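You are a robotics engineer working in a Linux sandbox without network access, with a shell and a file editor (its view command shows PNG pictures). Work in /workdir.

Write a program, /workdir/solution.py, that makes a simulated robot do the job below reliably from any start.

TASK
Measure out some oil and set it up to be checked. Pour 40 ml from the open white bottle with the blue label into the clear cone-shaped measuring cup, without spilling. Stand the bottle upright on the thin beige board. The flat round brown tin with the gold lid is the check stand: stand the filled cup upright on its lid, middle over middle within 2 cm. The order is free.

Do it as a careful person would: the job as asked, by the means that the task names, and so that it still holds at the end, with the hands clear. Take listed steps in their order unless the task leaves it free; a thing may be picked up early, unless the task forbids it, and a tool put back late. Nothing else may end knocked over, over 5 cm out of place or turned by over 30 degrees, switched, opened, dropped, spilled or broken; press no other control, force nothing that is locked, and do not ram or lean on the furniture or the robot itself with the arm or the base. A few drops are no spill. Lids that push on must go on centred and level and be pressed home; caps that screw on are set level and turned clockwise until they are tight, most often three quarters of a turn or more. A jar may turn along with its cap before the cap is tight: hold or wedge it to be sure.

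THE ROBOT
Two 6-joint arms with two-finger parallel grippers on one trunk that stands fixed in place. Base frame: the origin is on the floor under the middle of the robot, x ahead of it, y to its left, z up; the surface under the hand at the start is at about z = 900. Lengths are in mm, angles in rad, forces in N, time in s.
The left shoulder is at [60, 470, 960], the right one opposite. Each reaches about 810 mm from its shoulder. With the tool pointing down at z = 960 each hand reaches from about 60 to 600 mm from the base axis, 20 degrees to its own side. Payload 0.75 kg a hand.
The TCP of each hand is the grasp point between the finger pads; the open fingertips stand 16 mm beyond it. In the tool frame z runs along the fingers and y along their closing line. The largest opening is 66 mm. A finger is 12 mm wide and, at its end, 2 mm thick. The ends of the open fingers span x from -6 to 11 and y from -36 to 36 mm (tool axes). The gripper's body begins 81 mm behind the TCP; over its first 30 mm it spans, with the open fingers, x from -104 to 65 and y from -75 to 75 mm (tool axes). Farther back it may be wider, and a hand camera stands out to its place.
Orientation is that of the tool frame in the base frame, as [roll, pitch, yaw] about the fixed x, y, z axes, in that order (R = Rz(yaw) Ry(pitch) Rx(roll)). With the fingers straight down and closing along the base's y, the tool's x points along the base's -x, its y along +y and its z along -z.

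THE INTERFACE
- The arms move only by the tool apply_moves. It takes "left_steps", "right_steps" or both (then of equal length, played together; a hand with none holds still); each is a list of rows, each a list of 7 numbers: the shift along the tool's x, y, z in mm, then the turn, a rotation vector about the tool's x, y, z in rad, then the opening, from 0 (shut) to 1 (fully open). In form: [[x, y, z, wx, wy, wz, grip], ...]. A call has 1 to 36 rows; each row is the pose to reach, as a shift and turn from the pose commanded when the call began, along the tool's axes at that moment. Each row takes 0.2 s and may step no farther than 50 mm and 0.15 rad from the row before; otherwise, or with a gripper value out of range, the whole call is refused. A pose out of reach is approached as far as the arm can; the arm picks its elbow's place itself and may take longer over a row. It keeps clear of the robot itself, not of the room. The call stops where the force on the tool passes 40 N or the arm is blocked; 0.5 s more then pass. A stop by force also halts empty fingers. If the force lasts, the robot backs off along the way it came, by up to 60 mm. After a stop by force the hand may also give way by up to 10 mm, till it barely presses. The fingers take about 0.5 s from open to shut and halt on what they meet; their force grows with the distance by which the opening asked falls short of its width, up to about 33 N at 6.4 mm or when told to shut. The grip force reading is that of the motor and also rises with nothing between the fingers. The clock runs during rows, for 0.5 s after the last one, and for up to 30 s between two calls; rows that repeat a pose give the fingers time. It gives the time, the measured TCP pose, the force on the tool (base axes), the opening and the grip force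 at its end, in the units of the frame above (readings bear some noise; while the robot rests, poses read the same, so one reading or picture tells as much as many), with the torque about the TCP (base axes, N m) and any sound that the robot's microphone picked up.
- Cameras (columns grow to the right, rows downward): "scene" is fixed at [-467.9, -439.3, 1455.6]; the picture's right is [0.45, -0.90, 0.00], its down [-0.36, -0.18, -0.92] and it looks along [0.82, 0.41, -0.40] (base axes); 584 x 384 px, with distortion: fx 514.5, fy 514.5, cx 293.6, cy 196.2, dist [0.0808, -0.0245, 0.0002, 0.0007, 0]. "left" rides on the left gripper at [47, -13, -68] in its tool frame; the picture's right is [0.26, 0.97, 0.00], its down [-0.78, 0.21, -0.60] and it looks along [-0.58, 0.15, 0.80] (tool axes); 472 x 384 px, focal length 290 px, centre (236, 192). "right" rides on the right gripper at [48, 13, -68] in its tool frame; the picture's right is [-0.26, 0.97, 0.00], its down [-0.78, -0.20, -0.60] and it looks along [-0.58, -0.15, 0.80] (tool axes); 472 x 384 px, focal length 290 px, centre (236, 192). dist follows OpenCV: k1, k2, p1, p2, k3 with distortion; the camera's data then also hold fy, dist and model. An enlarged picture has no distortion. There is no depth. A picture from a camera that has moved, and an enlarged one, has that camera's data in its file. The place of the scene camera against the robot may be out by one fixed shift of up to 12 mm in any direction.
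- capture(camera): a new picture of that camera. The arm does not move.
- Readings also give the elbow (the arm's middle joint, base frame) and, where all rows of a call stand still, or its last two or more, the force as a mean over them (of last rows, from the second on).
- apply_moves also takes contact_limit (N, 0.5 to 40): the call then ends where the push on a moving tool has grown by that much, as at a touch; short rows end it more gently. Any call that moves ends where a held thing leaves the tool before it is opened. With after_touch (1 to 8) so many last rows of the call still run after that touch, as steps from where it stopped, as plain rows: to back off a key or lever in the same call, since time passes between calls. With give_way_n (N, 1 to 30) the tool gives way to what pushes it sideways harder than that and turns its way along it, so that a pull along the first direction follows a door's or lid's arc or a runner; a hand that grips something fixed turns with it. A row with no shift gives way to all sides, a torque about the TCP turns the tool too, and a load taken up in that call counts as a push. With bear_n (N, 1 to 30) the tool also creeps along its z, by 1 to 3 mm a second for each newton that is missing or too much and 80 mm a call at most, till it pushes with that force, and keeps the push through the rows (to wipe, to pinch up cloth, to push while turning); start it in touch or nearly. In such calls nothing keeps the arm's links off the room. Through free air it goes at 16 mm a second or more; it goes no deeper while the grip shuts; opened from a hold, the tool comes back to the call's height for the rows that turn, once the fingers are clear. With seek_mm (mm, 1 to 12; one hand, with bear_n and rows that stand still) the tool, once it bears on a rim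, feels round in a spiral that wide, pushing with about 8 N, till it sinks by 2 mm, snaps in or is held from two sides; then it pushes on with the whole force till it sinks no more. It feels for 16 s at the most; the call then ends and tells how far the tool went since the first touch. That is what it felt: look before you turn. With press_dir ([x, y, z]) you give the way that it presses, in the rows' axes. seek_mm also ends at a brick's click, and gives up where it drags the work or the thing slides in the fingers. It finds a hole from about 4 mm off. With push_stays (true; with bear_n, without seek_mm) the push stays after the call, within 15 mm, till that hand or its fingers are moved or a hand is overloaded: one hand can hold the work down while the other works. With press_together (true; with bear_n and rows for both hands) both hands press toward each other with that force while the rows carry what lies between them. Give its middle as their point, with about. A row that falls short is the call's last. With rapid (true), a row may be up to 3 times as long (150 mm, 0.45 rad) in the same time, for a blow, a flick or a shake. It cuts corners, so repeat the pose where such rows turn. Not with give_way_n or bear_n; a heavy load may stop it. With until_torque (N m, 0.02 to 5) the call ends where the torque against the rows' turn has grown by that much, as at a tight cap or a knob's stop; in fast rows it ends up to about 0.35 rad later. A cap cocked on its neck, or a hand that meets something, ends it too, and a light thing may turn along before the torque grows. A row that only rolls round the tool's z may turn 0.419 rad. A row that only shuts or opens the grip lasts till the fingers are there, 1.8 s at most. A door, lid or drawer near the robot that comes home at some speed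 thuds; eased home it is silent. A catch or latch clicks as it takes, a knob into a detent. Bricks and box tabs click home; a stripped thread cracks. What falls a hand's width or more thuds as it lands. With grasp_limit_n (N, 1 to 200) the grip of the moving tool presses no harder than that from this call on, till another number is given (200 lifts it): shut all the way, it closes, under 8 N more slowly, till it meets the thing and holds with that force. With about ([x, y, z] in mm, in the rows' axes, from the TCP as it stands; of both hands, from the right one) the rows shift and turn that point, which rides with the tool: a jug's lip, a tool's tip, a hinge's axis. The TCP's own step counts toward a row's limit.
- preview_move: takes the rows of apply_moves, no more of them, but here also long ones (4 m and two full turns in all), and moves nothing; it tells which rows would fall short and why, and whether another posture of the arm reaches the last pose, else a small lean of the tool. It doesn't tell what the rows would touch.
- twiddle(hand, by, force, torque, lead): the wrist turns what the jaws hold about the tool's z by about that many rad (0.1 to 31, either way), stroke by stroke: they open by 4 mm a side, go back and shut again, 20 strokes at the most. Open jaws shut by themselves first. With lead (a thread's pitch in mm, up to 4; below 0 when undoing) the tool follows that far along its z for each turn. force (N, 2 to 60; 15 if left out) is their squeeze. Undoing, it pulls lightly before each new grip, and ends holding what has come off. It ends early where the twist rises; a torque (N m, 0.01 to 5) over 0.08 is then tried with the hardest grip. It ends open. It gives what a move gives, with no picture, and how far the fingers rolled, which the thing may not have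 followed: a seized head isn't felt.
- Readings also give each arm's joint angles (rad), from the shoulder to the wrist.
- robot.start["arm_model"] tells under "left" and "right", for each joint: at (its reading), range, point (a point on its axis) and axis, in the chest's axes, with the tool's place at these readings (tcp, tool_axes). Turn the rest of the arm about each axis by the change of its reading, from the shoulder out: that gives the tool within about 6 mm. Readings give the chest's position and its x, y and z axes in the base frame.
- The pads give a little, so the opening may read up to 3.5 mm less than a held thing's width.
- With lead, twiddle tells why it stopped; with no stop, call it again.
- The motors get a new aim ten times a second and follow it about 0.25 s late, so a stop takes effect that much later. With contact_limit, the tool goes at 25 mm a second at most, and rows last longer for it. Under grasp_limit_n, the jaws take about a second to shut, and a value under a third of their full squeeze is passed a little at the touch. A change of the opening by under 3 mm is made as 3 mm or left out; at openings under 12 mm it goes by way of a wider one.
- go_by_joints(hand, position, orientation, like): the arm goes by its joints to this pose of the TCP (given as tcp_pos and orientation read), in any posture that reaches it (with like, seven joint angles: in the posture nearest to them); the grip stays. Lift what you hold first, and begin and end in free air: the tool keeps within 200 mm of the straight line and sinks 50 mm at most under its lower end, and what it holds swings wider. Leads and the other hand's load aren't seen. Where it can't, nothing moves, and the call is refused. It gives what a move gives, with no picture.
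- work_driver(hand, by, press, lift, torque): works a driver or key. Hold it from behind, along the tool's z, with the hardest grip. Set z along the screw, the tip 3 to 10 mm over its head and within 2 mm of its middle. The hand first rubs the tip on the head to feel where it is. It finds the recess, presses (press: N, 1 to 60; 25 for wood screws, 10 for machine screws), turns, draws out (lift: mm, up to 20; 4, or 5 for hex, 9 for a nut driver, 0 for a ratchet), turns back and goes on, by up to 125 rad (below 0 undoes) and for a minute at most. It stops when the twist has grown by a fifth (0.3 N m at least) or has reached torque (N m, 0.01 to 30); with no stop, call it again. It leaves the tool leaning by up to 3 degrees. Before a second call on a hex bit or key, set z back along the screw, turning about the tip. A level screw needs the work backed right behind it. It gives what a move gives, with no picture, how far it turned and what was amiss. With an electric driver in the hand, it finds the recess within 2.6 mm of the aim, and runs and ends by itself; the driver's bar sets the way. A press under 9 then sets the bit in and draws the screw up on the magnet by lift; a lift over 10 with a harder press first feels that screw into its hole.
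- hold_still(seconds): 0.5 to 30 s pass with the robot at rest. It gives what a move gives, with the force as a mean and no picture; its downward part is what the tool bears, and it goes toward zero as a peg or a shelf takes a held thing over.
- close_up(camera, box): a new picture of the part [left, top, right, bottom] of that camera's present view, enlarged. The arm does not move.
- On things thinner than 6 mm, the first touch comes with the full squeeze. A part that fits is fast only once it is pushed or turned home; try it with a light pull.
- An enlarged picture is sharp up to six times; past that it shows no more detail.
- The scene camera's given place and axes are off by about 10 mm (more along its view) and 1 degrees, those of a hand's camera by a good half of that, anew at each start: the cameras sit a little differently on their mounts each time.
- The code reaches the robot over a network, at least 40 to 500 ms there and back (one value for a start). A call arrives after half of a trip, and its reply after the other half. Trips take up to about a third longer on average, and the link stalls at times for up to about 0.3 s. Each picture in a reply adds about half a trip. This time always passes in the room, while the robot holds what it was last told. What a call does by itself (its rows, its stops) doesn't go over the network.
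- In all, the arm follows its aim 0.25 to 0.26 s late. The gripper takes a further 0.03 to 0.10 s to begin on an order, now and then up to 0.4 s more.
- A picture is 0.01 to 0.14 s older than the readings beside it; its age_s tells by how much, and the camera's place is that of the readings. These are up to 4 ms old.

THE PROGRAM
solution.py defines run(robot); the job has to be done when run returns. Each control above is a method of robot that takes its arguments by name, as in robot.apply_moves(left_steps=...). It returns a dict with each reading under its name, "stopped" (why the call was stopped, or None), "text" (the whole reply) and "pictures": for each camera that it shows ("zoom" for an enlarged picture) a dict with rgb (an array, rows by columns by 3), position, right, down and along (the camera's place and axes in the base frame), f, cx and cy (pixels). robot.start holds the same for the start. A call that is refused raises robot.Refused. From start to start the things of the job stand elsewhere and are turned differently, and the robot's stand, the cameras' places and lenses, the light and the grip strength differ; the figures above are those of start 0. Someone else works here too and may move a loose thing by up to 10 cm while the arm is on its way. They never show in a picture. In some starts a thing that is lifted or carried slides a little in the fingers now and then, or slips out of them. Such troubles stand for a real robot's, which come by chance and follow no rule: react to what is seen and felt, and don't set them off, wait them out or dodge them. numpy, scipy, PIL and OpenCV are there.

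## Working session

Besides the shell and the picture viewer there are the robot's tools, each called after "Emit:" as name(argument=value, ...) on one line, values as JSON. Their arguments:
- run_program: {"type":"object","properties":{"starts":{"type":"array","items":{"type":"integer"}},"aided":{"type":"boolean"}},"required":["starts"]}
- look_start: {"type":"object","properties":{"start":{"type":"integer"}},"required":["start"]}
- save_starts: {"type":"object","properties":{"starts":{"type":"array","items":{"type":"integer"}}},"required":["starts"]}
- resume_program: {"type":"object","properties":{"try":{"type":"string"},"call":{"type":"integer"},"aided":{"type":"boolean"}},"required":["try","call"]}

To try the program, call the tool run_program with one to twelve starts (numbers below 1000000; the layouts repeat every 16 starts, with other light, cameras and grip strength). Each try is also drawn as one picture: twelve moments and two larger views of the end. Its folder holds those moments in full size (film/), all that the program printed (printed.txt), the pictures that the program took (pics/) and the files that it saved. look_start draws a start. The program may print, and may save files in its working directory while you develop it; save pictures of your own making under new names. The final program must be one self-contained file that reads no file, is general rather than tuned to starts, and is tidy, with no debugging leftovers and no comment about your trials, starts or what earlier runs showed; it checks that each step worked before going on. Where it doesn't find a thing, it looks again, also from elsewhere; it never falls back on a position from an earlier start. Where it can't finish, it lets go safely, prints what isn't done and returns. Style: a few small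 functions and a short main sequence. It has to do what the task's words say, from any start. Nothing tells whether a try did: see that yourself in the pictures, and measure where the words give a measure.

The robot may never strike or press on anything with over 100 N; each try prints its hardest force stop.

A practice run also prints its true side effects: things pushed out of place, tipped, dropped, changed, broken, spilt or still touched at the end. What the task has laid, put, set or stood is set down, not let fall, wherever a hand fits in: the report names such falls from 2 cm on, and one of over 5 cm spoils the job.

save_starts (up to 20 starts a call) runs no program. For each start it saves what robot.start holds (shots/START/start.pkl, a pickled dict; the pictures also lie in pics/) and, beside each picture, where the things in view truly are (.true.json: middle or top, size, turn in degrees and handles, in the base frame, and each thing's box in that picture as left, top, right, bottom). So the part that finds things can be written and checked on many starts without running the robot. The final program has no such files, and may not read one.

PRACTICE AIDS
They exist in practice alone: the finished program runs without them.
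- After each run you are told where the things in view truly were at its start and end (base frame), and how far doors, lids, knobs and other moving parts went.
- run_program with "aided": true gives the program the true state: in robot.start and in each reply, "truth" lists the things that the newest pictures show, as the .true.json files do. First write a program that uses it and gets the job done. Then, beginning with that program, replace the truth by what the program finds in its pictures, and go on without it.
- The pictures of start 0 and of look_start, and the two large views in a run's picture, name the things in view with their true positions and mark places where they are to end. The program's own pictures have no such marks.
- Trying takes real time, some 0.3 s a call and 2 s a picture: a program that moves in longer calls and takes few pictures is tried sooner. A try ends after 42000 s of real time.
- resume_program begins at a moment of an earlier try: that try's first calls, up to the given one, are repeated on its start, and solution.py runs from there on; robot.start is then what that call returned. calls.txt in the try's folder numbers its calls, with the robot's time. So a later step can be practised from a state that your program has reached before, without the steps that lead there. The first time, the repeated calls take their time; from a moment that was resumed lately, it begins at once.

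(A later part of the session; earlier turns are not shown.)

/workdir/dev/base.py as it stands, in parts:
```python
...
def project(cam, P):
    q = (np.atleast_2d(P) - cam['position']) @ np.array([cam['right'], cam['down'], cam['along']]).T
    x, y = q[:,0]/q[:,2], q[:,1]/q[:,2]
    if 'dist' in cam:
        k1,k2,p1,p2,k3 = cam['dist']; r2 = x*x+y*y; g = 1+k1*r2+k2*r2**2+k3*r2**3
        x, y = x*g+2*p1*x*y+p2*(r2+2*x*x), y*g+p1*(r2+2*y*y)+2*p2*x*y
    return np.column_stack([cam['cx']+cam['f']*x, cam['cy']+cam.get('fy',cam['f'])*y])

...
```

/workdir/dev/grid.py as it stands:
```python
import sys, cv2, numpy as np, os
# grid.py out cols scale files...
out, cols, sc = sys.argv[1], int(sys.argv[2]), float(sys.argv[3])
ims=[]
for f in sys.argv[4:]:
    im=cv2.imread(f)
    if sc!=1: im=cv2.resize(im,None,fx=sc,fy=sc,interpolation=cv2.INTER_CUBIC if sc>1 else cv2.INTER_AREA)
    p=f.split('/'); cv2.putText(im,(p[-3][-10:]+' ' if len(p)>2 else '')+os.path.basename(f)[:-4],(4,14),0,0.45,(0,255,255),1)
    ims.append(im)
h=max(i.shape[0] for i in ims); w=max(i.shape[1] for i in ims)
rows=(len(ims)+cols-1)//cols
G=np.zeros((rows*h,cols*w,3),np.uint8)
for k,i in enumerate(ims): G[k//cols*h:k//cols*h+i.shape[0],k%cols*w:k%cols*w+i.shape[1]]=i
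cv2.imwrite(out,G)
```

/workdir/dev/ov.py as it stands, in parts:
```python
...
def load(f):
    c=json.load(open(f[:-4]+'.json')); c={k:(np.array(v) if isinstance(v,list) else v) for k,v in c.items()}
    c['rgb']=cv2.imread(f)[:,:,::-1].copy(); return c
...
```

Emit:
run_program(starts=[7], aided=true)

```text
start 7: the program ran to its end; ended at 44 s after 46 calls; force stops 0; side effects: oil bottle tipped; oil bottle is still touched; picture: runs/007_start7/film.png
truly, at the start (base frame, mm): oil bottle middle [400.0, -190.0, 979.0], turned -90.0 degrees; measuring cup middle [425.0, -99.0, 938.0], turned 46.0 degrees; batch board middle [367.0, -330.0, 903.0], turned 59.0 degrees; wax tin middle [369.0, 212.0, 914.0], turned 40.0 degrees; lid middle [300.0, -130.0, 908.0], turned -90.0 degrees; second cup bit middle [395.0, 809.0, 1102.0], turned to 0.0 degrees (shut 0.0, open 360.0); second boring head middle [394.0, 809.0, 1290.0], slid to -0.0 (shut 0.0, open 192.0); hinge arm middle [547.0, -329.0, 940.0], turned to -0.0 degrees (shut 0.0, open 100.0); cup hinge middle [565.0, -328.0, 910.0], turned -88.0 degrees; hinge arm middle [547.0, -411.0, 940.0], turned to -0.0 degrees (shut 0.0, open 100.0); door panel middle [644.0, 328.0, 963.0], turned -90.0 degrees; hinge arm middle [625.0, -329.0, 940.0], turned to -0.0 degrees (shut 0.0, open 100.0); door panel middle [644.0, 331.0, 945.0], turned -91.0 degrees; cup hinge middle [565.0, -412.0, 910.0], turned -93.0 degrees; door panel middle [645.0, 337.0, 927.0], turned -89.0 degrees
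truly, at the end (base frame, mm): oil bottle middle [471.0, -171.0, 1010.0], turned -114.0 degrees; measuring cup middle [425.0, -99.0, 938.0], turned 46.0 degrees; batch board middle [367.0, -330.0, 903.0], turned 59.0 degrees; wax tin middle [369.0, 212.0, 914.0], turned 40.0 degrees; lid middle [300.0, -130.0, 908.0], turned -90.0 degrees; hinge arm middle [547.0, -329.0, 940.0], turned to -0.0 degrees (shut 0.0, open 100.0); bored door panel middle [640.0, -65.0, 909.0], turned -89.0 degrees; cup hinge middle [565.0, -328.0, 910.0], turned -88.0 degrees; hinge arm middle [625.0, -329.0, 940.0], turned to -0.0 degrees (shut 0.0, open 100.0); cup hinge middle [643.0, -328.0, 910.0], turned -86.0 degrees; hinge arm middle [547.0, -411.0, 940.0], turned to -0.0 degrees (shut 0.0, open 100.0); cup hinge middle [565.0, -412.0, 910.0], turned -93.0 degrees; hinge arm middle [703.0, -327.0, 940.0], turned to -0.0 degrees (shut 0.0, open 100.0); hinge tray middle [655.0, -370.0, 914.0], turned -90.0 degrees; hinge arm middle [625.0, -412.0, 940.0], turned to -0.0 degrees (shut 0.0, open 100.0); cup hinge middle [643.0, -412.0, 910.0], turned -90.0 degrees
truly, parts that move: second cup bit turns from 0 (shut) to 360 (open) degrees: 0 at the start, 0 to 0 on the way, 0 at the end; second boring head slides from 0 (shut) to 192 (open) mm: -0 at the start, -0 to -0 on the way, -0 at the end; hinge arm turns from 0 (shut) to 100 (open) degrees: -0 at the start, -0 to -0 on the way, -0 at the end; hinge arm turns from 0 (shut) to 100 (open) degrees: -0 at the start, -0 to -0 on the way, -0 at the end; hinge arm turns from 0 (shut) to 100 (open) degrees: -0 at the start, -0 to -0 on the way, -0 at the end; hinge arm turns from 0 (shut) to 100 (open) degrees: -0 at the start,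 -0 to -0 on the way, -0 at the end; hinge arm turns from 0 (shut) to 100 (open) degrees: -0 at the start, -0 to -0 on the way, -0 at the end; air valve lever turns from 0 (shut) to 90 (open) degrees: 90 at the start, 90 to 90 on the way, 90 at the end
 0.0, 2.22, -0.023, -0.843, -1.44] 27.8
{'name': 'oil bottle', 'centre': [473.0, -172.0, 1016.0], 'size': [60.0, 60.0, 158.0], 'yaw': -133.0, 'tilt': 84, 'foot_top_z': [966.0, 1066.0]}
roll [0.644, 0.195, 0.0, 2.22, -0.019, -0.843, -1.456] 28.9
{'name': 'oil bottle', 'centre': [473.0, -173.0, 1016.0], 'size': [60.0, 60.0, 158.0], 'yaw': -134.0, 'tilt': 85, 'foot_top_z': [967.0, 1065.0]}
roll [0.644, 0.197, 0.0, 2.222, -0.028, -0.846, -1.468] 29.9
{'name': 'oil bottle', 'centre': [472.0, -171.0, 1016.0], 'size': [60.0, 60.0, 158.0], 'yaw': -135.0, 'tilt': 86, 'foot_top_z': [969.0, 1064.0]}
roll [0.644, 0.197, 0.0, 2.222, -0.03, -0.848, -1.484] 31.0
{'name': 'oil bottle', 'centre': [472.0, -171.0, 1016.0], 'size': [60.0, 60.0, 158.0], 'yaw': -136.0, 'tilt': 87, 'foot_top_z': [970.0, 1063.0]}
roll [0.644, 0.197, 0.0, 2.222, -0.03, -0.85, -1.501] 32.1
{'name': 'oil bottle', 'centre': [471.0, -171.0, 1017.0], 'size': [60.0, 60.0, 158.0], 'yaw': -137.0, 'tilt': 88, 'foot_top_z': [972.0, 1062.0]}
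roll [0.644, 0.197, 0.0, 2.222, -0.03, -0.843, -1.52] 33.1
{'name': 'oil bottle', 'centre': [471.0, -171.0, 1016.0], 'size': [60.0, 60.0, 158.0], 'yaw': -138.0, 'tilt': 89, 'foot_top_z': [972.0, 1059.0]}
roll [0.644, 0.197, 0.0, 2.222, -0.03, -0.845, -1.538] 34.2
{'name': 'oil bottle', 'centre': [471.0, -171.0, 1016.0], 'size': [60.0, 60.0, 158.0], 'yaw': -140.0, 'tilt': 90, 'foot_top_z': [974.0, 1058.0]}
roll [0.644, 0.197, 0.0, 2.224, -0.03, -0.845, -1.539] 35.2
{'name': 'oil bottle', 'centre': [471.0, -171.0, 1016.0], 'size': [60.0, 60.0, 158.0], 'yaw': -140.0, 'tilt': 90, 'foot_top_z': [973.0, 1058.0]}
roll [0.644, 0.197, 0.0, 2.224, -0.03, -0.845, -1.539] 36.3
{'name': 'oil bottle', 'centre': [471.0, -171.0, 1016.0], 'size': [60.0, 60.0, 158.0], 'yaw': -140.0, 'tilt': 90, 'foot_top_z': [973.0, 1058.0]}
roll [0.644, 0.197, 0.0, 2.224, -0.03, -0.843, -1.539] 37.4
{'name': 'oil bottle', 'centre': [471.0, -171.0, 1015.0], 'size': [60.0, 60.0, 158.0], 'yaw': -140.0, 'tilt': 90, 'foot_top_z': [973.0, 1058.0]}
roll [0.644, 0.197, 0.0, 2.224, -0.03, -0.843, -1.539] 38.4
{'name': 'oil bottle', 'centre': [471.0, -172.0, 1015.0], 'size': [60.0, 60.0, 158.0], 'yaw': -140.0, 'tilt': 90, 'foot_top_z': [973.0, 1058.0]}
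roll [0.644, 0.197, 0.0, 2.224, -0.03, -0.843, -1.539] 39.5
{'name': 'oil bottle', 'centre': [471.0, -172.0, 1015.0], 'size': [60.0, 60.0, 158.0], 'yaw': -140.0, 'tilt': 90, 'foot_top_z': [973.0, 1057.0]}
roll [0.644, 0.197, 0.0, 2.224, -0.026, -0.845, -1.114] 41.1
```

```bash
cd /workdir; grep -v "^{\|^roll\|err \[.*\] \[[^F]*$" runs/007_start7/printed.txt | head; P=runs/007_start7/pics; python3 dev/grid.py dev/v.png 4 0.9 $(ls $P/*zoom.png | sed -n '1p;3p;4p;5p;6p;7p;8p;9p;10p;11p;13p;14p')
```

```text
right at [ 300.4 -271.  1130.3] err [0.8 1.6 0.3] [-0.22  0.4  -0.22] F [8.0, 7.9, 10.2] t 2.0
right at [ 313.7 -261.   997.5] err [-1.4 -1.1  7.5] [ 0.6  -0.63  0.29] F [-0.5, 2.1, 7.5] t 4.3
right at [ 358.6 -224.2  982.2] err [ 1.1  0.8 -7.8] [-0.76  0.92 -0.05] F [-1.5, -4.4, -12.9] t 6.5
right at [ 403.8 -187.8  989.3] err [ 1.5  0.3 -0.7] [ 0.19  0.1  -0.11] F [-8.5, -8.2, 5.4] t 9.4
53.6 32.8 [-7.3, -7.2, 0.2]
right at [ 405.  -186.9 1049.1] err [ 0.7  0.1 -0.5] [-0.38  0.08  0.  ] F [-2.4, -0.8, -14.2] t 13.8
53.4 31.7 [-2.4, -0.8, -14.2]
left at [ 346.4   29.  1095.1] err [ 2.4  1.7 -4.9] [0.72 0.03 0.43] F [-14.0, 21.7, -15.1] t 17.9
left at [377.1 -29.5 965. ] err [-2. -2.  0.] [-0.41 -0.33 -0.51] F [3.2, -3.3, 7.1] t 20.4
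right at [ 481.7 -179.3 1078. ] err [-4.9 -1.5 18. ] [ 1.92 -0.7   0.23] F [-12.0, -7.2, -3.4] t 21.9
```

View /workdir/dev/v.png

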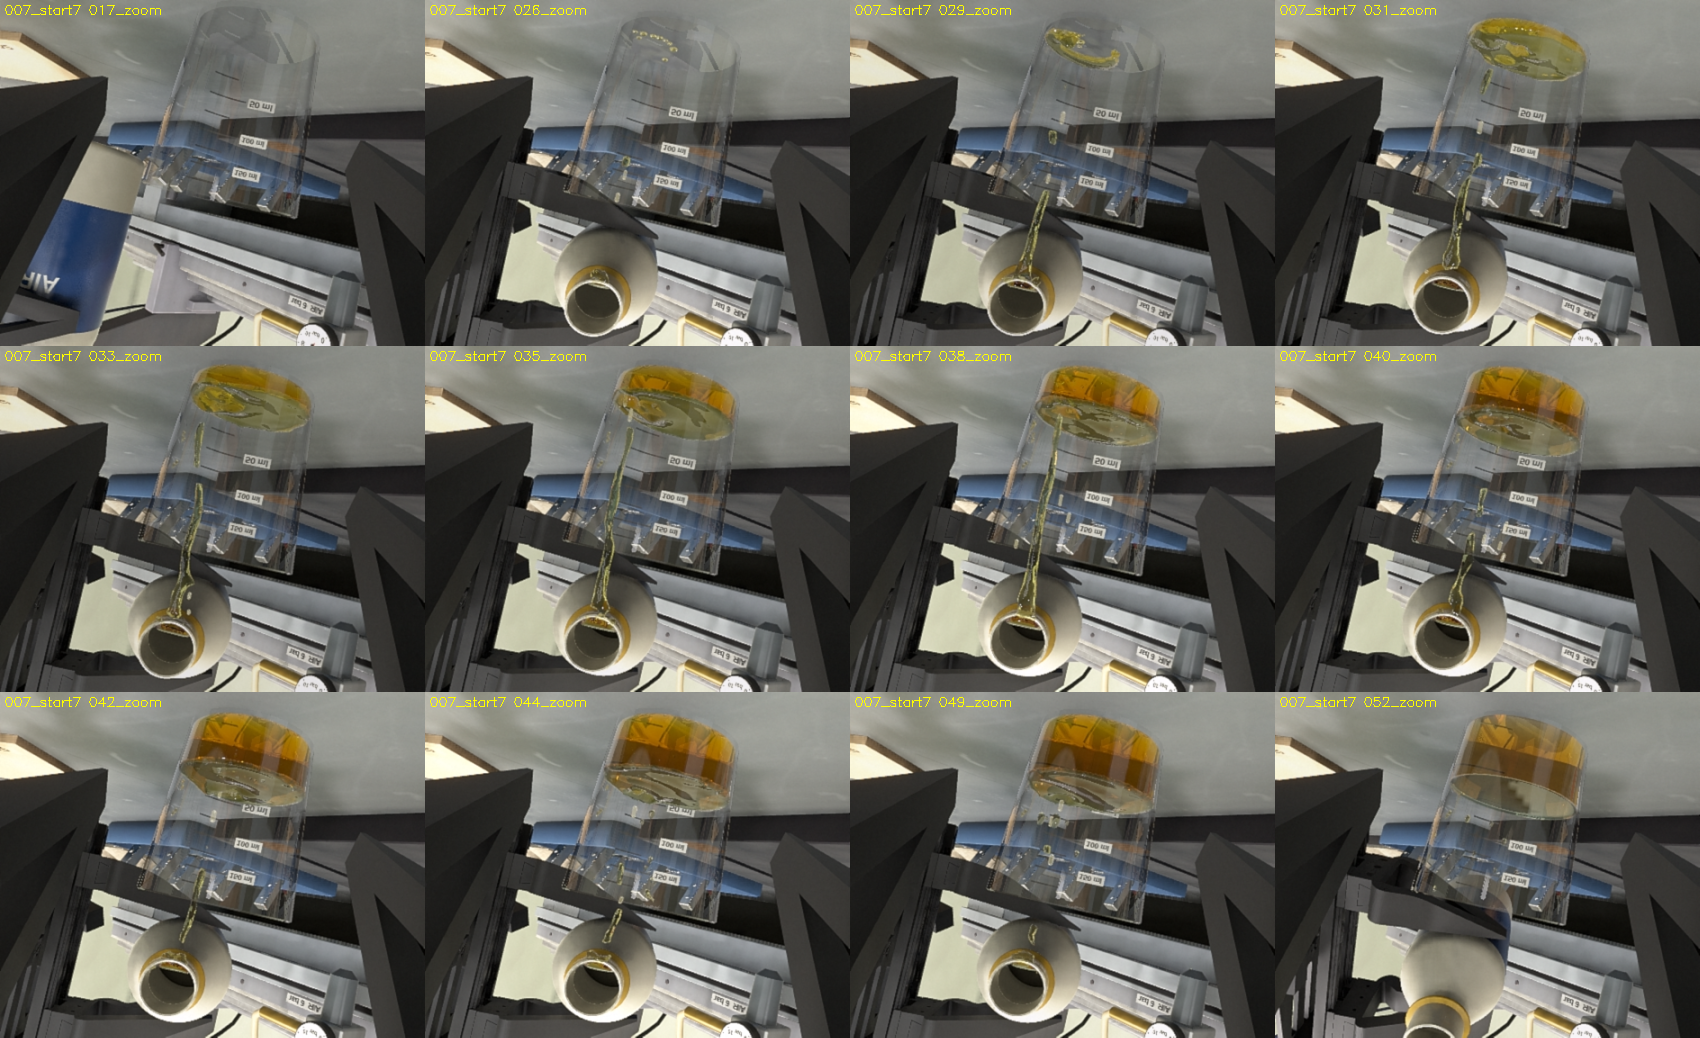

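```bash
cd /workdir; python3 -c "
import cv2, numpy as np
P='runs/007_start7/pics/'
o=[]
for f in ['017_zoom','033_zoom','052_zoom']:
    im=cv2.imread(P+f+'.png')[0:260,140:370]
    o.append(cv2.resize(im,None,fx=2.6,fy=2.6,interpolation=cv2.INTER_CUBIC)[::-1,::-1])
cv2.imwrite('dev/v.png',np.hstack(o))
"; cat runs/007_start7/pics/052_zoom.json; python3 - <<'E'
import pickle, json, numpy as np
from scipy.spatial.transform import Rotation as Rot
for s in range(16):
    d=pickle.load(open(f'/workdir/shots/{s}/start.pkl','rb'))
    o=[]
    for h in ('left','right'):
        c=d['pictures'][h]; R=Rot.from_euler('xyz',d[h+'_orientation']).as_matrix()
        o.append((np.round(R.T@(c['position']-d[h+'_tcp_pos']),1).tolist(),np.round(R.T@c['along'],3).tolist(),np.round(R.T@c['right'],3).tolist(),c['f'],c['cx'],c['cy'],c['rgb'].shape[:2], 'dist' in c))
    if s<6: print(s,o)
E
```

```text
{"position": [323.1, 33.9, 967.6], "right": [0.7277, 0.6587, -0.1913], "down": [0.2065, 0.0556, 0.9769], "along": [0.6541, -0.7503, -0.0956], "f": 463.9, "cx": 261.6, "cy": 211.2, "age_s": 0.037}0 [([46.1, -13.0, -68.0], [-0.576, 0.153, 0.803], [0.255, 0.967, -0.001], 289.9, 236.0, 192.0, (384, 472), False), ([48.1, 12.5, -68.2], [-0.576, -0.152, 0.803], [-0.256, 0.967, -0.001], 289.9, 236.0, 192.0, (384, 472), False)]
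1 [([46.5, -12.2, -67.8], [-0.576, 0.151, 0.803], [0.257, 0.966, 0.002], 289.9, 236.0, 192.0, (384, 472), False), ([47.6, 12.5, -68.4], [-0.575, -0.154, 0.804], [-0.255, 0.967, 0.002], 289.9, 236.0, 192.0, (384, 472), False)]
2 [([48.7, -13.1, -68.0], [-0.577, 0.153, 0.803], [0.256, 0.967, -0.0], 289.9, 236.0, 192.0, (384, 472), False), ([47.3, 12.8, -68.3], [-0.576, -0.151, 0.804], [-0.256, 0.967, -0.001], 289.9, 236.0, 192.0, (384, 472), False)]
3 [([47.2, -10.7, -68.1], [-0.577, 0.152, 0.803], [0.255, 0.967, 0.0], 289.9, 236.0, 192.0, (384, 472), False), ([47.2, 12.7, -68.2], [-0.577, -0.154, 0.802], [-0.258, 0.966, -0.0], 289.9, 236.0, 192.0, (384, 472), False)]
4 [([46.0, -12.6, -68.2], [-0.577, 0.152, 0.802], [0.255, 0.967, -0.0], 289.9, 236.0, 192.0, (384, 472), False), ([47.5, 12.5, -68.0], [-0.577, -0.154, 0.802], [-0.258, 0.966, 0.001], 289.9, 236.0, 192.0, (384, 472), False)]
5 [([47.6, -13.7, -67.9], [-0.578, 0.154, 0.802], [0.257, 0.966, -0.001], 289.9, 236.0, 192.0, (384, 472), False), ([47.4, 12.6, -67.7], [-0.577, -0.152, 0.802], [-0.256, 0.967, -0.001], 289.9, 236.0, 192.0, (384, 472), False)]
```

View /workdir/dev/v.png

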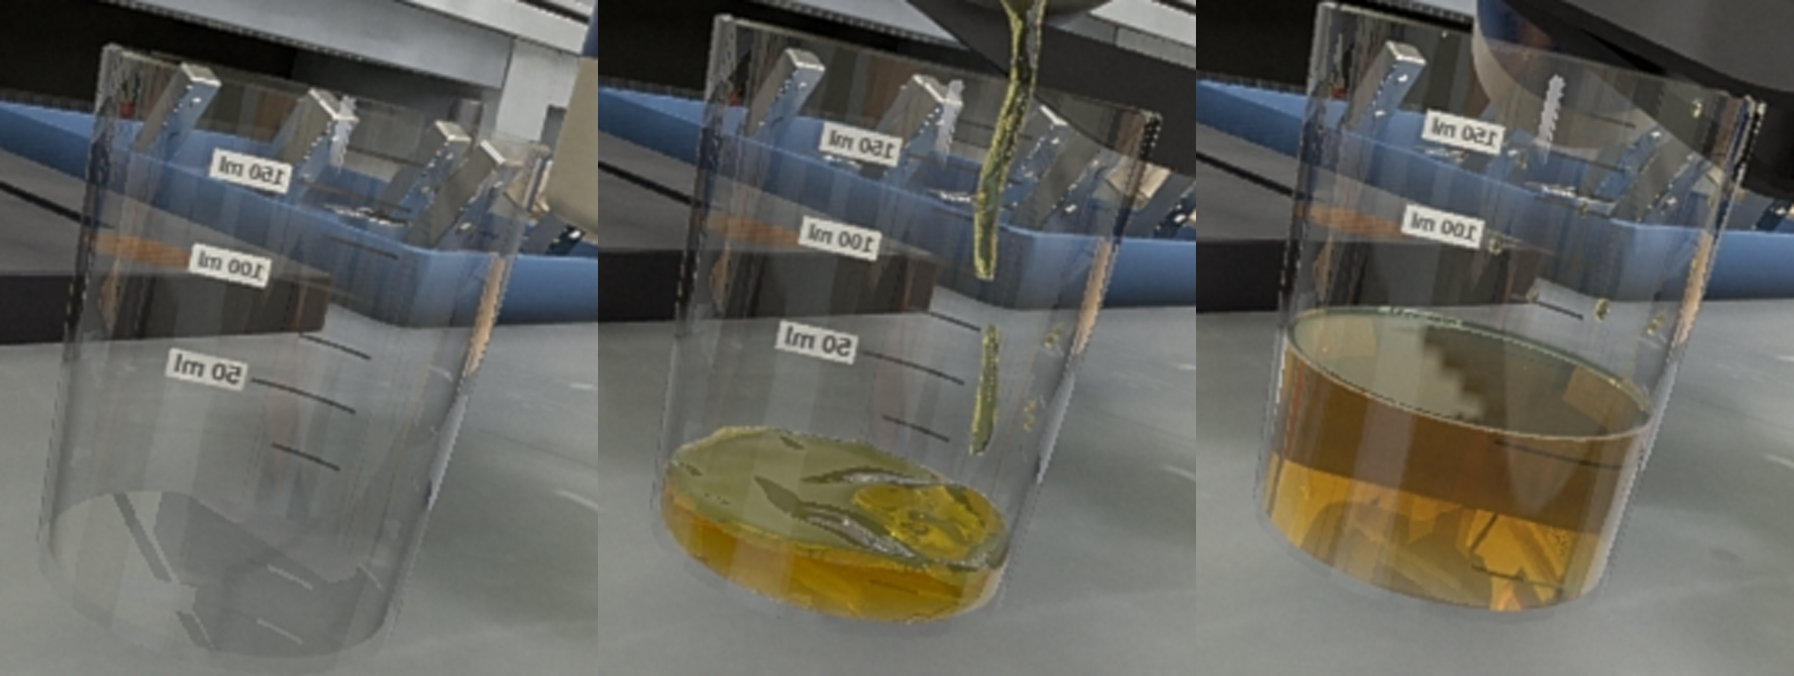

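```bash
cd /workdir
python3 - <<'E'
import pickle, sys, numpy as np, cv2
sys.path.insert(0,'/workdir/dev')
from base import *
o=[]
for s,h in [(0,'left'),(1,'left'),(2,'left'),(0,'right'),(4,'right'),(6,'right')]:
    d=pickle.load(open(f'/workdir/shots/{s}/start.pkl','rb'))
    c=d['pictures'][h]; R=Rot.from_euler('xyz',d[h+'_orientation']).as_matrix()
    im=(255*(c['rgb'][:,:,::-1]/255.)**0.6).astype(np.uint8)
    im=cv2.resize(im,None,fx=1.3,fy=1.3,interpolation=cv2.INTER_CUBIC)
    for y in (-33,33):
        for x,z,col in [(-6,16,(0,255,0)),(6,16,(0,255,255)),(11,16,(0,0,255)),(0,0,(255,0,0))]:
            u=project(c,np.array(d[h+'_tcp_pos'])+R@[x,y,z])[0]*1.3
            cv2.circle(im,tuple(int(v) for v in u),2,col,-1)
    o.append(im)
cv2.imwrite('/workdir/dev/v.png',np.vstack([np.hstack(o[:3]),np.hstack(o[3:])]))
E
```

```text
(no output)
```

View /workdir/dev/v.png

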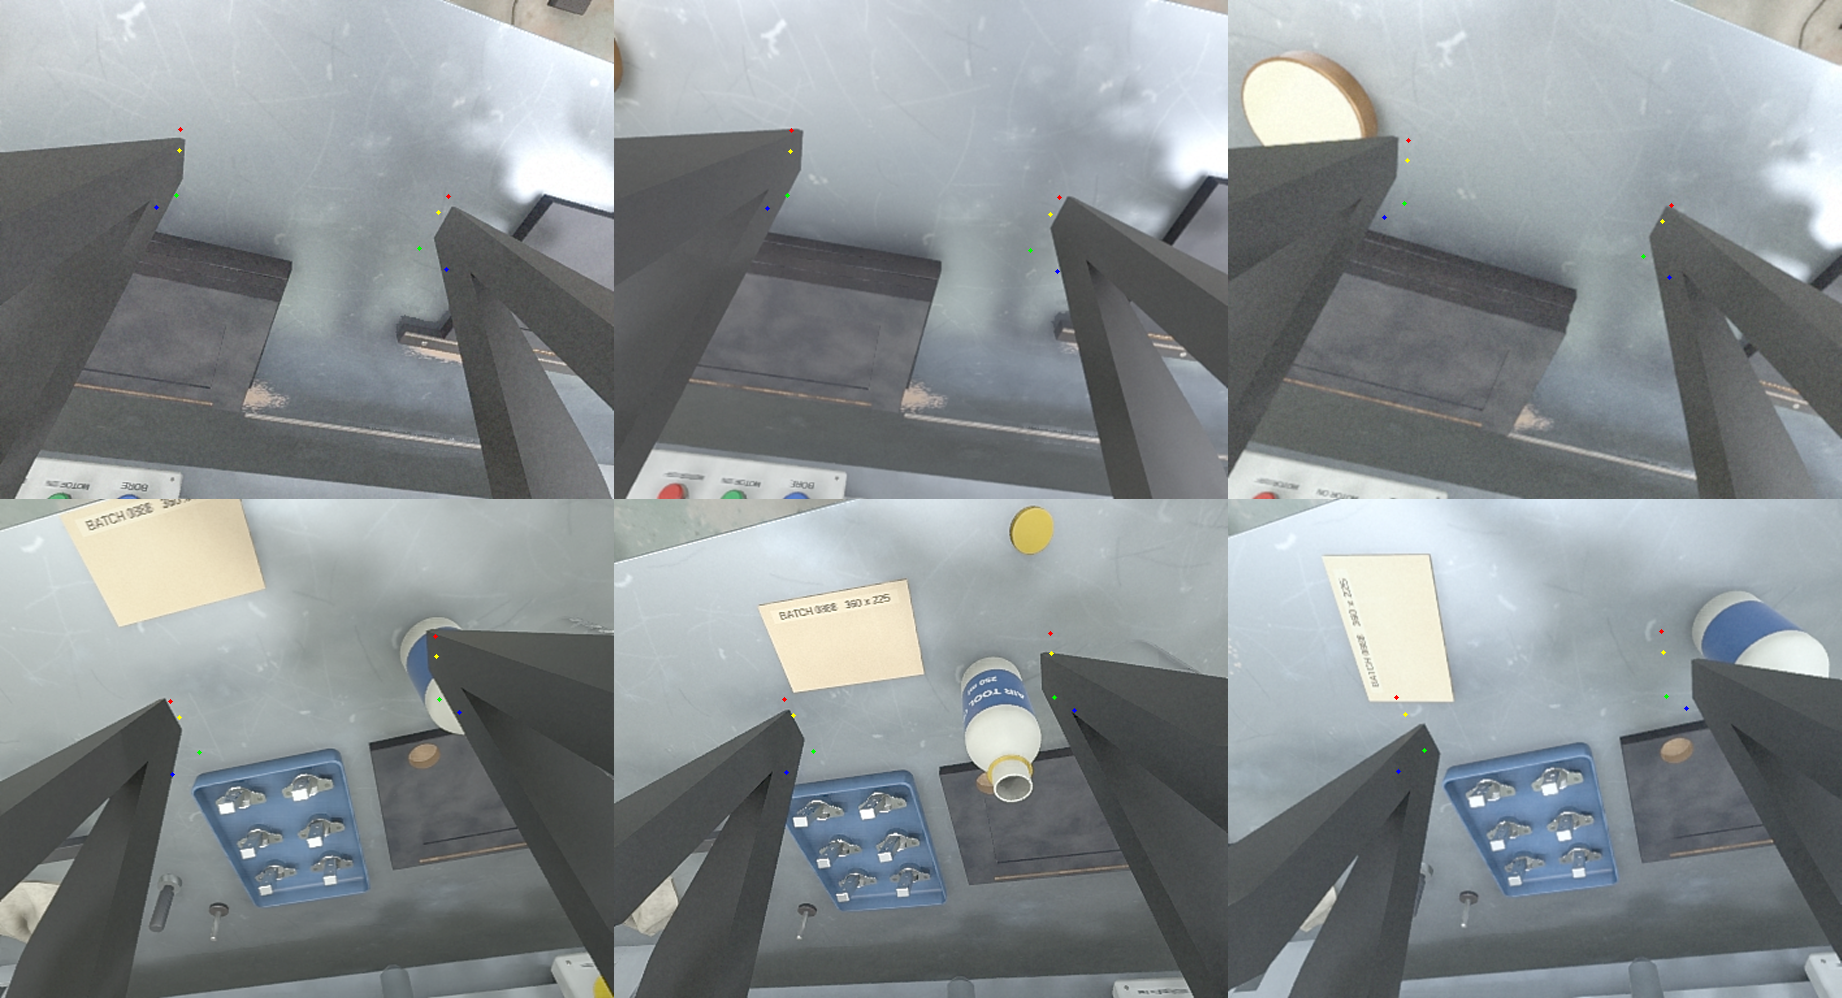

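Emit:
save_starts(starts=[16,17,18,19,20,21,22,23,24,25,26,27,28,29,30,31])

```text
shots/16: start.pkl, pics/000_scene.true.json, pics/000_right.true.json, pics/000_left.true.json
shots/17: start.pkl, pics/000_scene.true.json, pics/000_right.true.json, pics/000_left.true.json
shots/18: start.pkl, pics/000_scene.true.json, pics/000_right.true.json, pics/000_left.true.json
shots/19: start.pkl, pics/000_scene.true.json, pics/000_right.true.json, pics/000_left.true.json
shots/20: start.pkl, pics/000_scene.true.json, pics/000_right.true.json, pics/000_left.true.json
shots/21: start.pkl, pics/000_scene.true.json, pics/000_right.true.json, pics/000_left.true.json
shots/22: start.pkl, pics/000_scene.true.json, pics/000_right.true.json, pics/000_left.true.json
shots/23: start.pkl, pics/000_scene.true.json, pics/000_right.true.json, pics/000_left.true.json
shots/24: start.pkl, pics/000_scene.true.json, pics/000_right.true.json, pics/000_left.true.json
shots/25: start.pkl, pics/000_scene.true.json, pics/000_right.true.json, pics/000_left.true.json
shots/26: start.pkl, pics/000_scene.true.json, pics/000_right.true.json, pics/000_left.true.json
shots/27: start.pkl, pics/000_scene.true.json, pics/000_right.true.json, pics/000_left.true.json
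shots/28: start.pkl, pics/000_scene.true.json, pics/000_right.true.json, pics/000_left.true.json
shots/29: start.pkl, pics/000_scene.true.json, pics/000_right.true.json, pics/000_left.true.json
shots/30: start.pkl, pics/000_scene.true.json, pics/000_right.true.json, pics/000_left.true.json
shots/31: start.pkl, pics/000_scene.true.json, pics/000_right.true.json, pics/000_left.true.json
```

Emit:
save_starts(starts=[32,33,34,35,36,37,38,39,40,41,42,43,44,45,46,47])

```text
shots/32: start.pkl, pics/000_scene.true.json, pics/000_right.true.json, pics/000_left.true.json
shots/33: start.pkl, pics/000_scene.true.json, pics/000_right.true.json, pics/000_left.true.json
shots/34: start.pkl, pics/000_scene.true.json, pics/000_right.true.json, pics/000_left.true.json
shots/35: start.pkl, pics/000_scene.true.json, pics/000_right.true.json, pics/000_left.true.json
shots/36: start.pkl, pics/000_scene.true.json, pics/000_right.true.json, pics/000_left.true.json
shots/37: start.pkl, pics/000_scene.true.json, pics/000_right.true.json, pics/000_left.true.json
shots/38: start.pkl, pics/000_scene.true.json, pics/000_right.true.json, pics/000_left.true.json
shots/39: start.pkl, pics/000_scene.true.json, pics/000_right.true.json, pics/000_left.true.json
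shots/40: start.pkl, pics/000_scene.true.json, pics/000_right.true.json, pics/000_left.true.json
shots/41: start.pkl, pics/000_scene.true.json, pics/000_right.true.json, pics/000_left.true.json
shots/42: start.pkl, pics/000_scene.true.json, pics/000_right.true.json, pics/000_left.true.json
shots/43: start.pkl, pics/000_scene.true.json, pics/000_right.true.json, pics/000_left.true.json
shots/44: start.pkl, pics/000_scene.true.json, pics/000_right.true.json, pics/000_left.true.json
shots/45: start.pkl, pics/000_scene.true.json, pics/000_right.true.json, pics/000_left.true.json
shots/46: start.pkl, pics/000_scene.true.json, pics/000_right.true.json, pics/000_left.true.json
shots/47: start.pkl, pics/000_scene.true.json, pics/000_right.true.json, pics/000_left.true.json
```

```bash
cd /workdir; python3 -c "
import pickle, json, numpy as np
for s in [0,16,32,1,17,33,5,21,37,11,27,43]:
    d=pickle.load(open(f'shots/{s}/start.pkl','rb'))
    D={t['name']:t for t in json.load(open(f'shots/{s}/pics/000_scene.true.json'))['things']}
    p=d['pictures']['scene']
    print(s,p['position'],p['f'],p['rgb'].shape[:2],d['pictures']['left']['f'],d['pictures']['left']['rgb'].shape[:2],*[(D[n]['centre'][:2],D[n]['yaw']) if n in D else None for n in ('oil bottle','measuring cup','batch board','wax tin')])
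"
```

```text
0 [-467.9 -439.3 1455.6] 514.5 (384, 584) 289.9 (384, 472) ([431.0, -173.0], -139.0) ([458.0, -52.0], -107.0) ([297.0, -383.0], 90.0) ([356.0, 172.0], -110.0)
16 [ 952.5 -571.  1398.8] 483.8 (384, 584) 289.9 (384, 472) ([431.0, -173.0], -139.0) ([458.0, -52.0], -107.0) ([297.0, -383.0], 90.0) ([356.0, 172.0], -110.0)
32 [  95.   914.5 1252.8] 514.5 (384, 584) 289.9 (384, 472) ([431.0, -173.0], -139.0) ([458.0, -52.0], -107.0) ([297.0, -383.0], 90.0) ([356.0, 172.0], -110.0)
1 [ 936.4  613.3 1434.1] 514.5 (384, 584) 289.9 (384, 472) ([428.0, -139.0], -135.0) ([393.0, -36.0], -120.0) ([332.0, -409.0], 63.0) ([365.0, 156.0], -15.0)
17 [ 912.7  655.7 1393.5] 514.5 (384, 584) 289.9 (384, 472) ([428.0, -139.0], -135.0) ([393.0, -36.0], -120.0) ([332.0, -409.0], 63.0) ([365.0, 156.0], -15.0)
33 [1001.6  530.7 1444.5] 499.9 (384, 584) 289.9 (384, 472) ([428.0, -139.0], -135.0) ([393.0, -36.0], -120.0) ([332.0, -409.0], 63.0) ([365.0, 156.0], -15.0)
5 [ 857.7 -672.  1465.7] 409.2 (384, 584) 289.9 (384, 472) ([432.0, -154.0], -121.0) ([516.0, -38.0], 117.0) ([425.0, -341.0], 26.0) ([363.0, 110.0], 84.0)
21 [ 560.6  921.9 1303.7] 514.5 (384, 584) 289.9 (384, 472) ([432.0, -154.0], -121.0) ([516.0, -38.0], 117.0) ([425.0, -341.0], 26.0) ([363.0, 110.0], 84.0)
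37 [1070.5 -477.1 1418.3] 457.7 (384, 584) 289.9 (384, 472) ([432.0, -154.0], -121.0) ([516.0, -38.0], 117.0) ([425.0, -341.0], 26.0) ([363.0, 110.0], 84.0)
11 [ 385.   660.3 1278.9] 402.4 (384, 584) 289.9 (384, 472) ([455.0, 6.0], -14.0) ([520.0, 96.0], 14.0) ([370.0, -225.0], -5.0) ([368.0, 137.0], 31.0)
27 [1083.  -110.1 1442.1] 514.5 (384, 584) 289.9 (384, 472) ([455.0, 6.0], -14.0) ([520.0, 96.0], 14.0) ([370.0, -225.0], -5.0) ([368.0, 137.0], 31.0)
43 [1288.6 -415.7 1542. ] 514.5 (384, 584) 289.9 (384, 472) ([455.0, 6.0], -14.0) ([520.0, 96.0], 14.0) ([370.0, -225.0], -5.0) ([368.0, 137.0], 31.0)
```

```bash
cd /workdir; cat > dev/fingerfit.py <<'E'
import pickle, sys, numpy as np, cv2
sys.path.insert(0,'/workdir/dev')
from base import Rot
from scipy.optimize import least_squares
from scipy.ndimage import map_coordinates
data=[]
for s in range(48):
    d=pickle.load(open(f'/workdir/shots/{s}/start.pkl','rb'))
    for h in ('left','right'):
        c=d['pictures'][h]; R=Rot.from_euler('xyz',d[h+'_orientation']).as_matrix()
        data.append(dict(s=s,h=h,p=R.T@(c['position']-d[h+'_tcp_pos']),A=np.array([c['right'],c['down'],c['along']])@R,
          L=cv2.GaussianBlur(np.log(c['rgb'].astype(np.float32).mean(2)+10),(0,0),0.7),rgb=c['rgb']))
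for h in ('left','right'):
    D=[d for d in data if d['h']==h]; p=np.mean([d['p'] for d in D],0); A=np.mean([d['A'] for d in D],0); u,_,v=np.linalg.svd(A); A=u@v
    print(h,p,A, np.std([d['p'] for d in D],0))
    for d in D: d['p']=p; d['A']=A
def proj(d,x,P):
    q=(P-d['p']-x[:3])@(d['A']@Rot.from_rotvec(x[3:]).as_matrix().T).T
    return q[:,:2]/q[:,2:]*289.9+[236,192]
# per finger (sign of y): A upper far, B tip +x, C tip -x, D lower far ; mirrored
M0=np.array([[22,37,-20],[10,34,16],[-1,34,16],[-12,34,-20.]])
def pts(M):
    out=[]
    for sg in (-1,1):
        Q=M*[1,sg,1]
        for i,(t0,t1,n) in enumerate([(0.0,0.85,12),(0.2,0.8,5),(0.08,1,12)]):
            t=np.linspace(t0,t1,n)[:,None]; out.append(np.stack([Q[i]+(Q[i+1]-Q[i])*t, Q[i]+(Q[i+1]-Q[i])*(t+0.01*sg)],1))
    return np.concatenate(out)
def edges(d,x,M,reach):
    S=pts(M); a=proj(d,x,S[:,0]); t=proj(d,x,S[:,1])-a; t/=np.linalg.norm(t,axis=1)[:,None]; n=np.column_stack([-t[:,1],t[:,0]])
    k=np.arange(-reach-1,reach+1.01,0.5); U=a[:,None]+n[:,None]*k[:,None]
    V=map_coordinates(d['L'],[U[...,1]-.5,U[...,0]-.5],order=1,cval=np.nan); G=np.nan_to_num(V[:,4:]-V[:,:-4]); k=k[2:-2]
    return a,n,G,k
d=data[2]
M=M0.copy()
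if __name__=='__main__':
    o=[]
    for d in data[:12:2][:3]+data[1:12:2][:3]:
        im=(255*(d['rgb'][:,:,::-1]/255.)**0.6).astype(np.uint8).copy()
        a,n,G,k=edges(d,np.zeros(6),M,3)
        for u,v in zip(a,n): cv2.line(im,tuple(int(i) for i in u),tuple(int(i) for i in u+v*6),(0,255,0)); cv2.circle(im,tuple(int(i) for i in u),1,(0,0,255))
        o.append(im)
    cv2.imwrite('/workdir/dev/v.png',np.vstack([np.hstack(o[:3]),np.hstack(o[3:])]))
E
python3 dev/fingerfit.py
```

```text
left [ 47.52513324 -12.75671385 -68.02897488] [[ 2.55891888e-01  9.66705406e-01 -2.43063230e-05]
 [-7.75839544e-01  2.05353713e-01 -5.96575942e-01]
 [-5.76708197e-01  1.52677802e-01  8.02556630e-01]] [1.00990457 1.01205016 0.20179022]
right [ 47.45950085  12.59035088 -68.03953567] [[-2.56244502e-01  9.66611998e-01 -1.82853598e-05]
 [-7.75795951e-01 -2.05671309e-01 -5.96523222e-01]
 [-5.76610264e-01 -1.52841611e-01  8.02595817e-01]] [0.45579667 0.2959486  0.62357263]
```

View /workdir/dev/v.png

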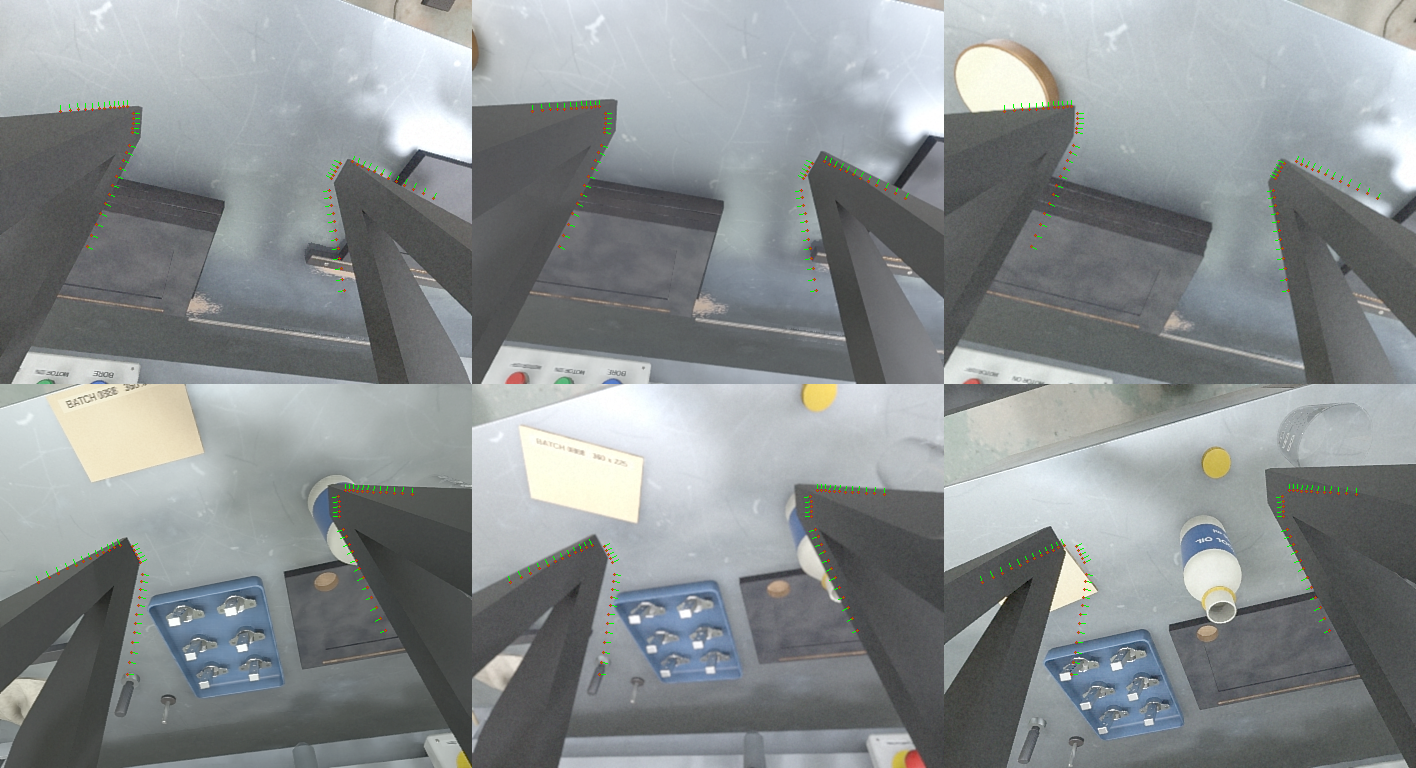

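```bash
cd /workdir; cat > dev/fingerfit2.py <<'E'
from fingerfit import *
import itertools
M=M0.copy()
def coarse(d,M):
    S=pts(M); best=None
    for x in itertools.product(np.arange(-14,15,2.),np.arange(-14,15,2.),(-6,0,6)):
        x=np.r_[x,0,0,0]; a=proj(d,x,S[:,0]); t=proj(d,x,S[:,1])-a; t/=np.linalg.norm(t,axis=1)[:,None]; n=np.column_stack([-t[:,1],t[:,0]])
        U=np.stack([a+5*n,a-5*n]); V=map_coordinates(d['L'],[U[...,1]-.5,U[...,0]-.5],order=1,mode='nearest')
        sc=np.clip(V[0]-V[1],-.5,.5).mean()
        if best is None or sc>best[0]: best=(sc,x)
    return best[1]
for d in data: d['x']=coarse(d,M)
def mk(m):
    M=M0.copy(); M[:,:2]=m.reshape(4,2); return M
sd=np.array([4,4,4,.008,.008,.008])
for it,reach in enumerate([10,8,6,4,3,3,2,2]):
    for d in data:
        a,n,G,k=edges(d,d['x'],M,reach); j=G.argmax(1); w=np.clip(G.max(1)/.4,0,1)
        jj=np.clip(j,1,len(k)-2); i=np.arange(len(j)); den=G[i,jj-1]-2*G[i,jj]+G[i,jj+1]; off=np.where(den<-1e-6,.5*(G[i,jj-1]-G[i,jj+1])/np.minimum(den,-1e-6),0)
        d['e']=(a+n*(k[jj]+.5*np.clip(off,-1,1))[:,None],n,w)
    def res(d,x,S):
        e,n,w=d['e']; r=((proj(d,x,S)-e)*n).sum(1)*w/0.5
        return np.r_[np.sign(r)*np.sqrt(2*np.log1p(r*r/2)),x/sd]
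    # joint Gauss-Newton
    for _ in range(4):
        m=M[:,:2].ravel(); S=pts(M)[:,0]; Sm=[pts(mk(m+1e-3*np.eye(8)[i]))[:,0] for i in range(8)]
        H=np.eye(8)*1e-3; g=np.zeros(8); st=[]
        for d in data:
            r=res(d,d['x'],S); Jx=np.array([(res(d,d['x']+1e-4*sd[i]*np.eye(6)[i],S)-r)/1e-4/sd[i] for i in range(6)]).T; Jm=np.array([(res(d,d['x'],s)-r)/1e-3 for s in Sm]).T
            Hi=np.linalg.inv(Jx.T@Jx); B=Jx.T@Jm; H+=Jm.T@Jm-B.T@Hi@B; g+=Jm.T@r-B.T@Hi@Jx.T@r; st.append((Hi,B,Jx.T@r))
        dm=-np.linalg.solve(H,g)*0.7
        for d,(Hi,B,gx) in zip(data,st): d['x']=d['x']-Hi@(gx*0.7+B@dm)
        M=mk(m+dm)
    print(it,np.round(M[:,:2].ravel(),2),np.median([np.abs(res(d,d['x'],pts(M)[:,0])[:-6]).mean() for d in data]))
for h in ('left','right'):
    X=np.array([d['x'] for d in data if d['h']==h]); X[:,3:]*=57.3; print(h,np.round(X.mean(0),2),np.round(X.std(0),2),np.round(np.abs(X).max(0),2))
print(np.round(sorted(np.abs(res(d,d['x'],pts(M)[:,0])[:-6]).mean() for d in data)[-8:],2))
pickle.dump({(d['s'],d['h']):d['x'] for d in data},open('mounts.pkl','wb'))
E
cd dev; time python3 fingerfit2.py
```

```text
left [ 47.52513324 -12.75671385 -68.02897488] [[ 2.55891888e-01  9.66705406e-01 -2.43063230e-05]
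 [-7.75839544e-01  2.05353713e-01 -5.96575942e-01]
 [-5.76708197e-01  1.52677802e-01  8.02556630e-01]] [1.00990457 1.01205016 0.20179022]
right [ 47.45950085  12.59035088 -68.03953567] [[-2.56244502e-01  9.66611998e-01 -1.82853598e-05]
 [-7.75795951e-01 -2.05671309e-01 -5.96523222e-01]
 [-5.76610264e-01 -1.52841611e-01  8.02595817e-01]] [0.45579667 0.2959486  0.62357263]
0 [ 19.17  44.06  10.19  33.19   0.17  33.03 -11.76  35.86] 0.5208507805021172
1 [ 18.02  47.76  10.52  32.85   0.39  32.69 -11.69  35.71] 0.32825283589496396
2 [ 17.84  48.43  10.59  32.82   0.46  32.67 -11.69  35.73] 0.29966747876183897
3 [ 17.81  48.5   10.59  32.83   0.45  32.68 -11.71  35.75] 0.26660633048419513
4 [ 17.81  48.46  10.57  32.83   0.43  32.68 -11.72  35.74] 0.255223772194338
5 [ 17.81  48.48  10.57  32.84   0.43  32.68 -11.72  35.75] 0.25687549040376045
6 [ 17.81  48.48  10.58  32.84   0.43  32.68 -11.72  35.75] 0.24431830917897923
7 [ 17.81  48.47  10.58  32.84   0.44  32.68 -11.72  35.75] 0.24516235188933383
left [ 0.92 -0.24  1.6   0.05  0.08 -0.07] [4.49 2.53 5.42 0.3  0.27 0.36] [15.31  6.68 13.83  0.99  0.66  0.99]
right [ 0.6   0.67  0.05 -0.04  0.01  0.25] [3.95 3.42 5.26 0.36 0.34 0.33] [10.76  8.83 10.4   1.    1.08  0.81]
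[0.34 0.34 0.34 0.35 0.38 0.41 0.45 0.47]
real	0m7.092s
user	0m7.073s
sys	0m0.155s
```

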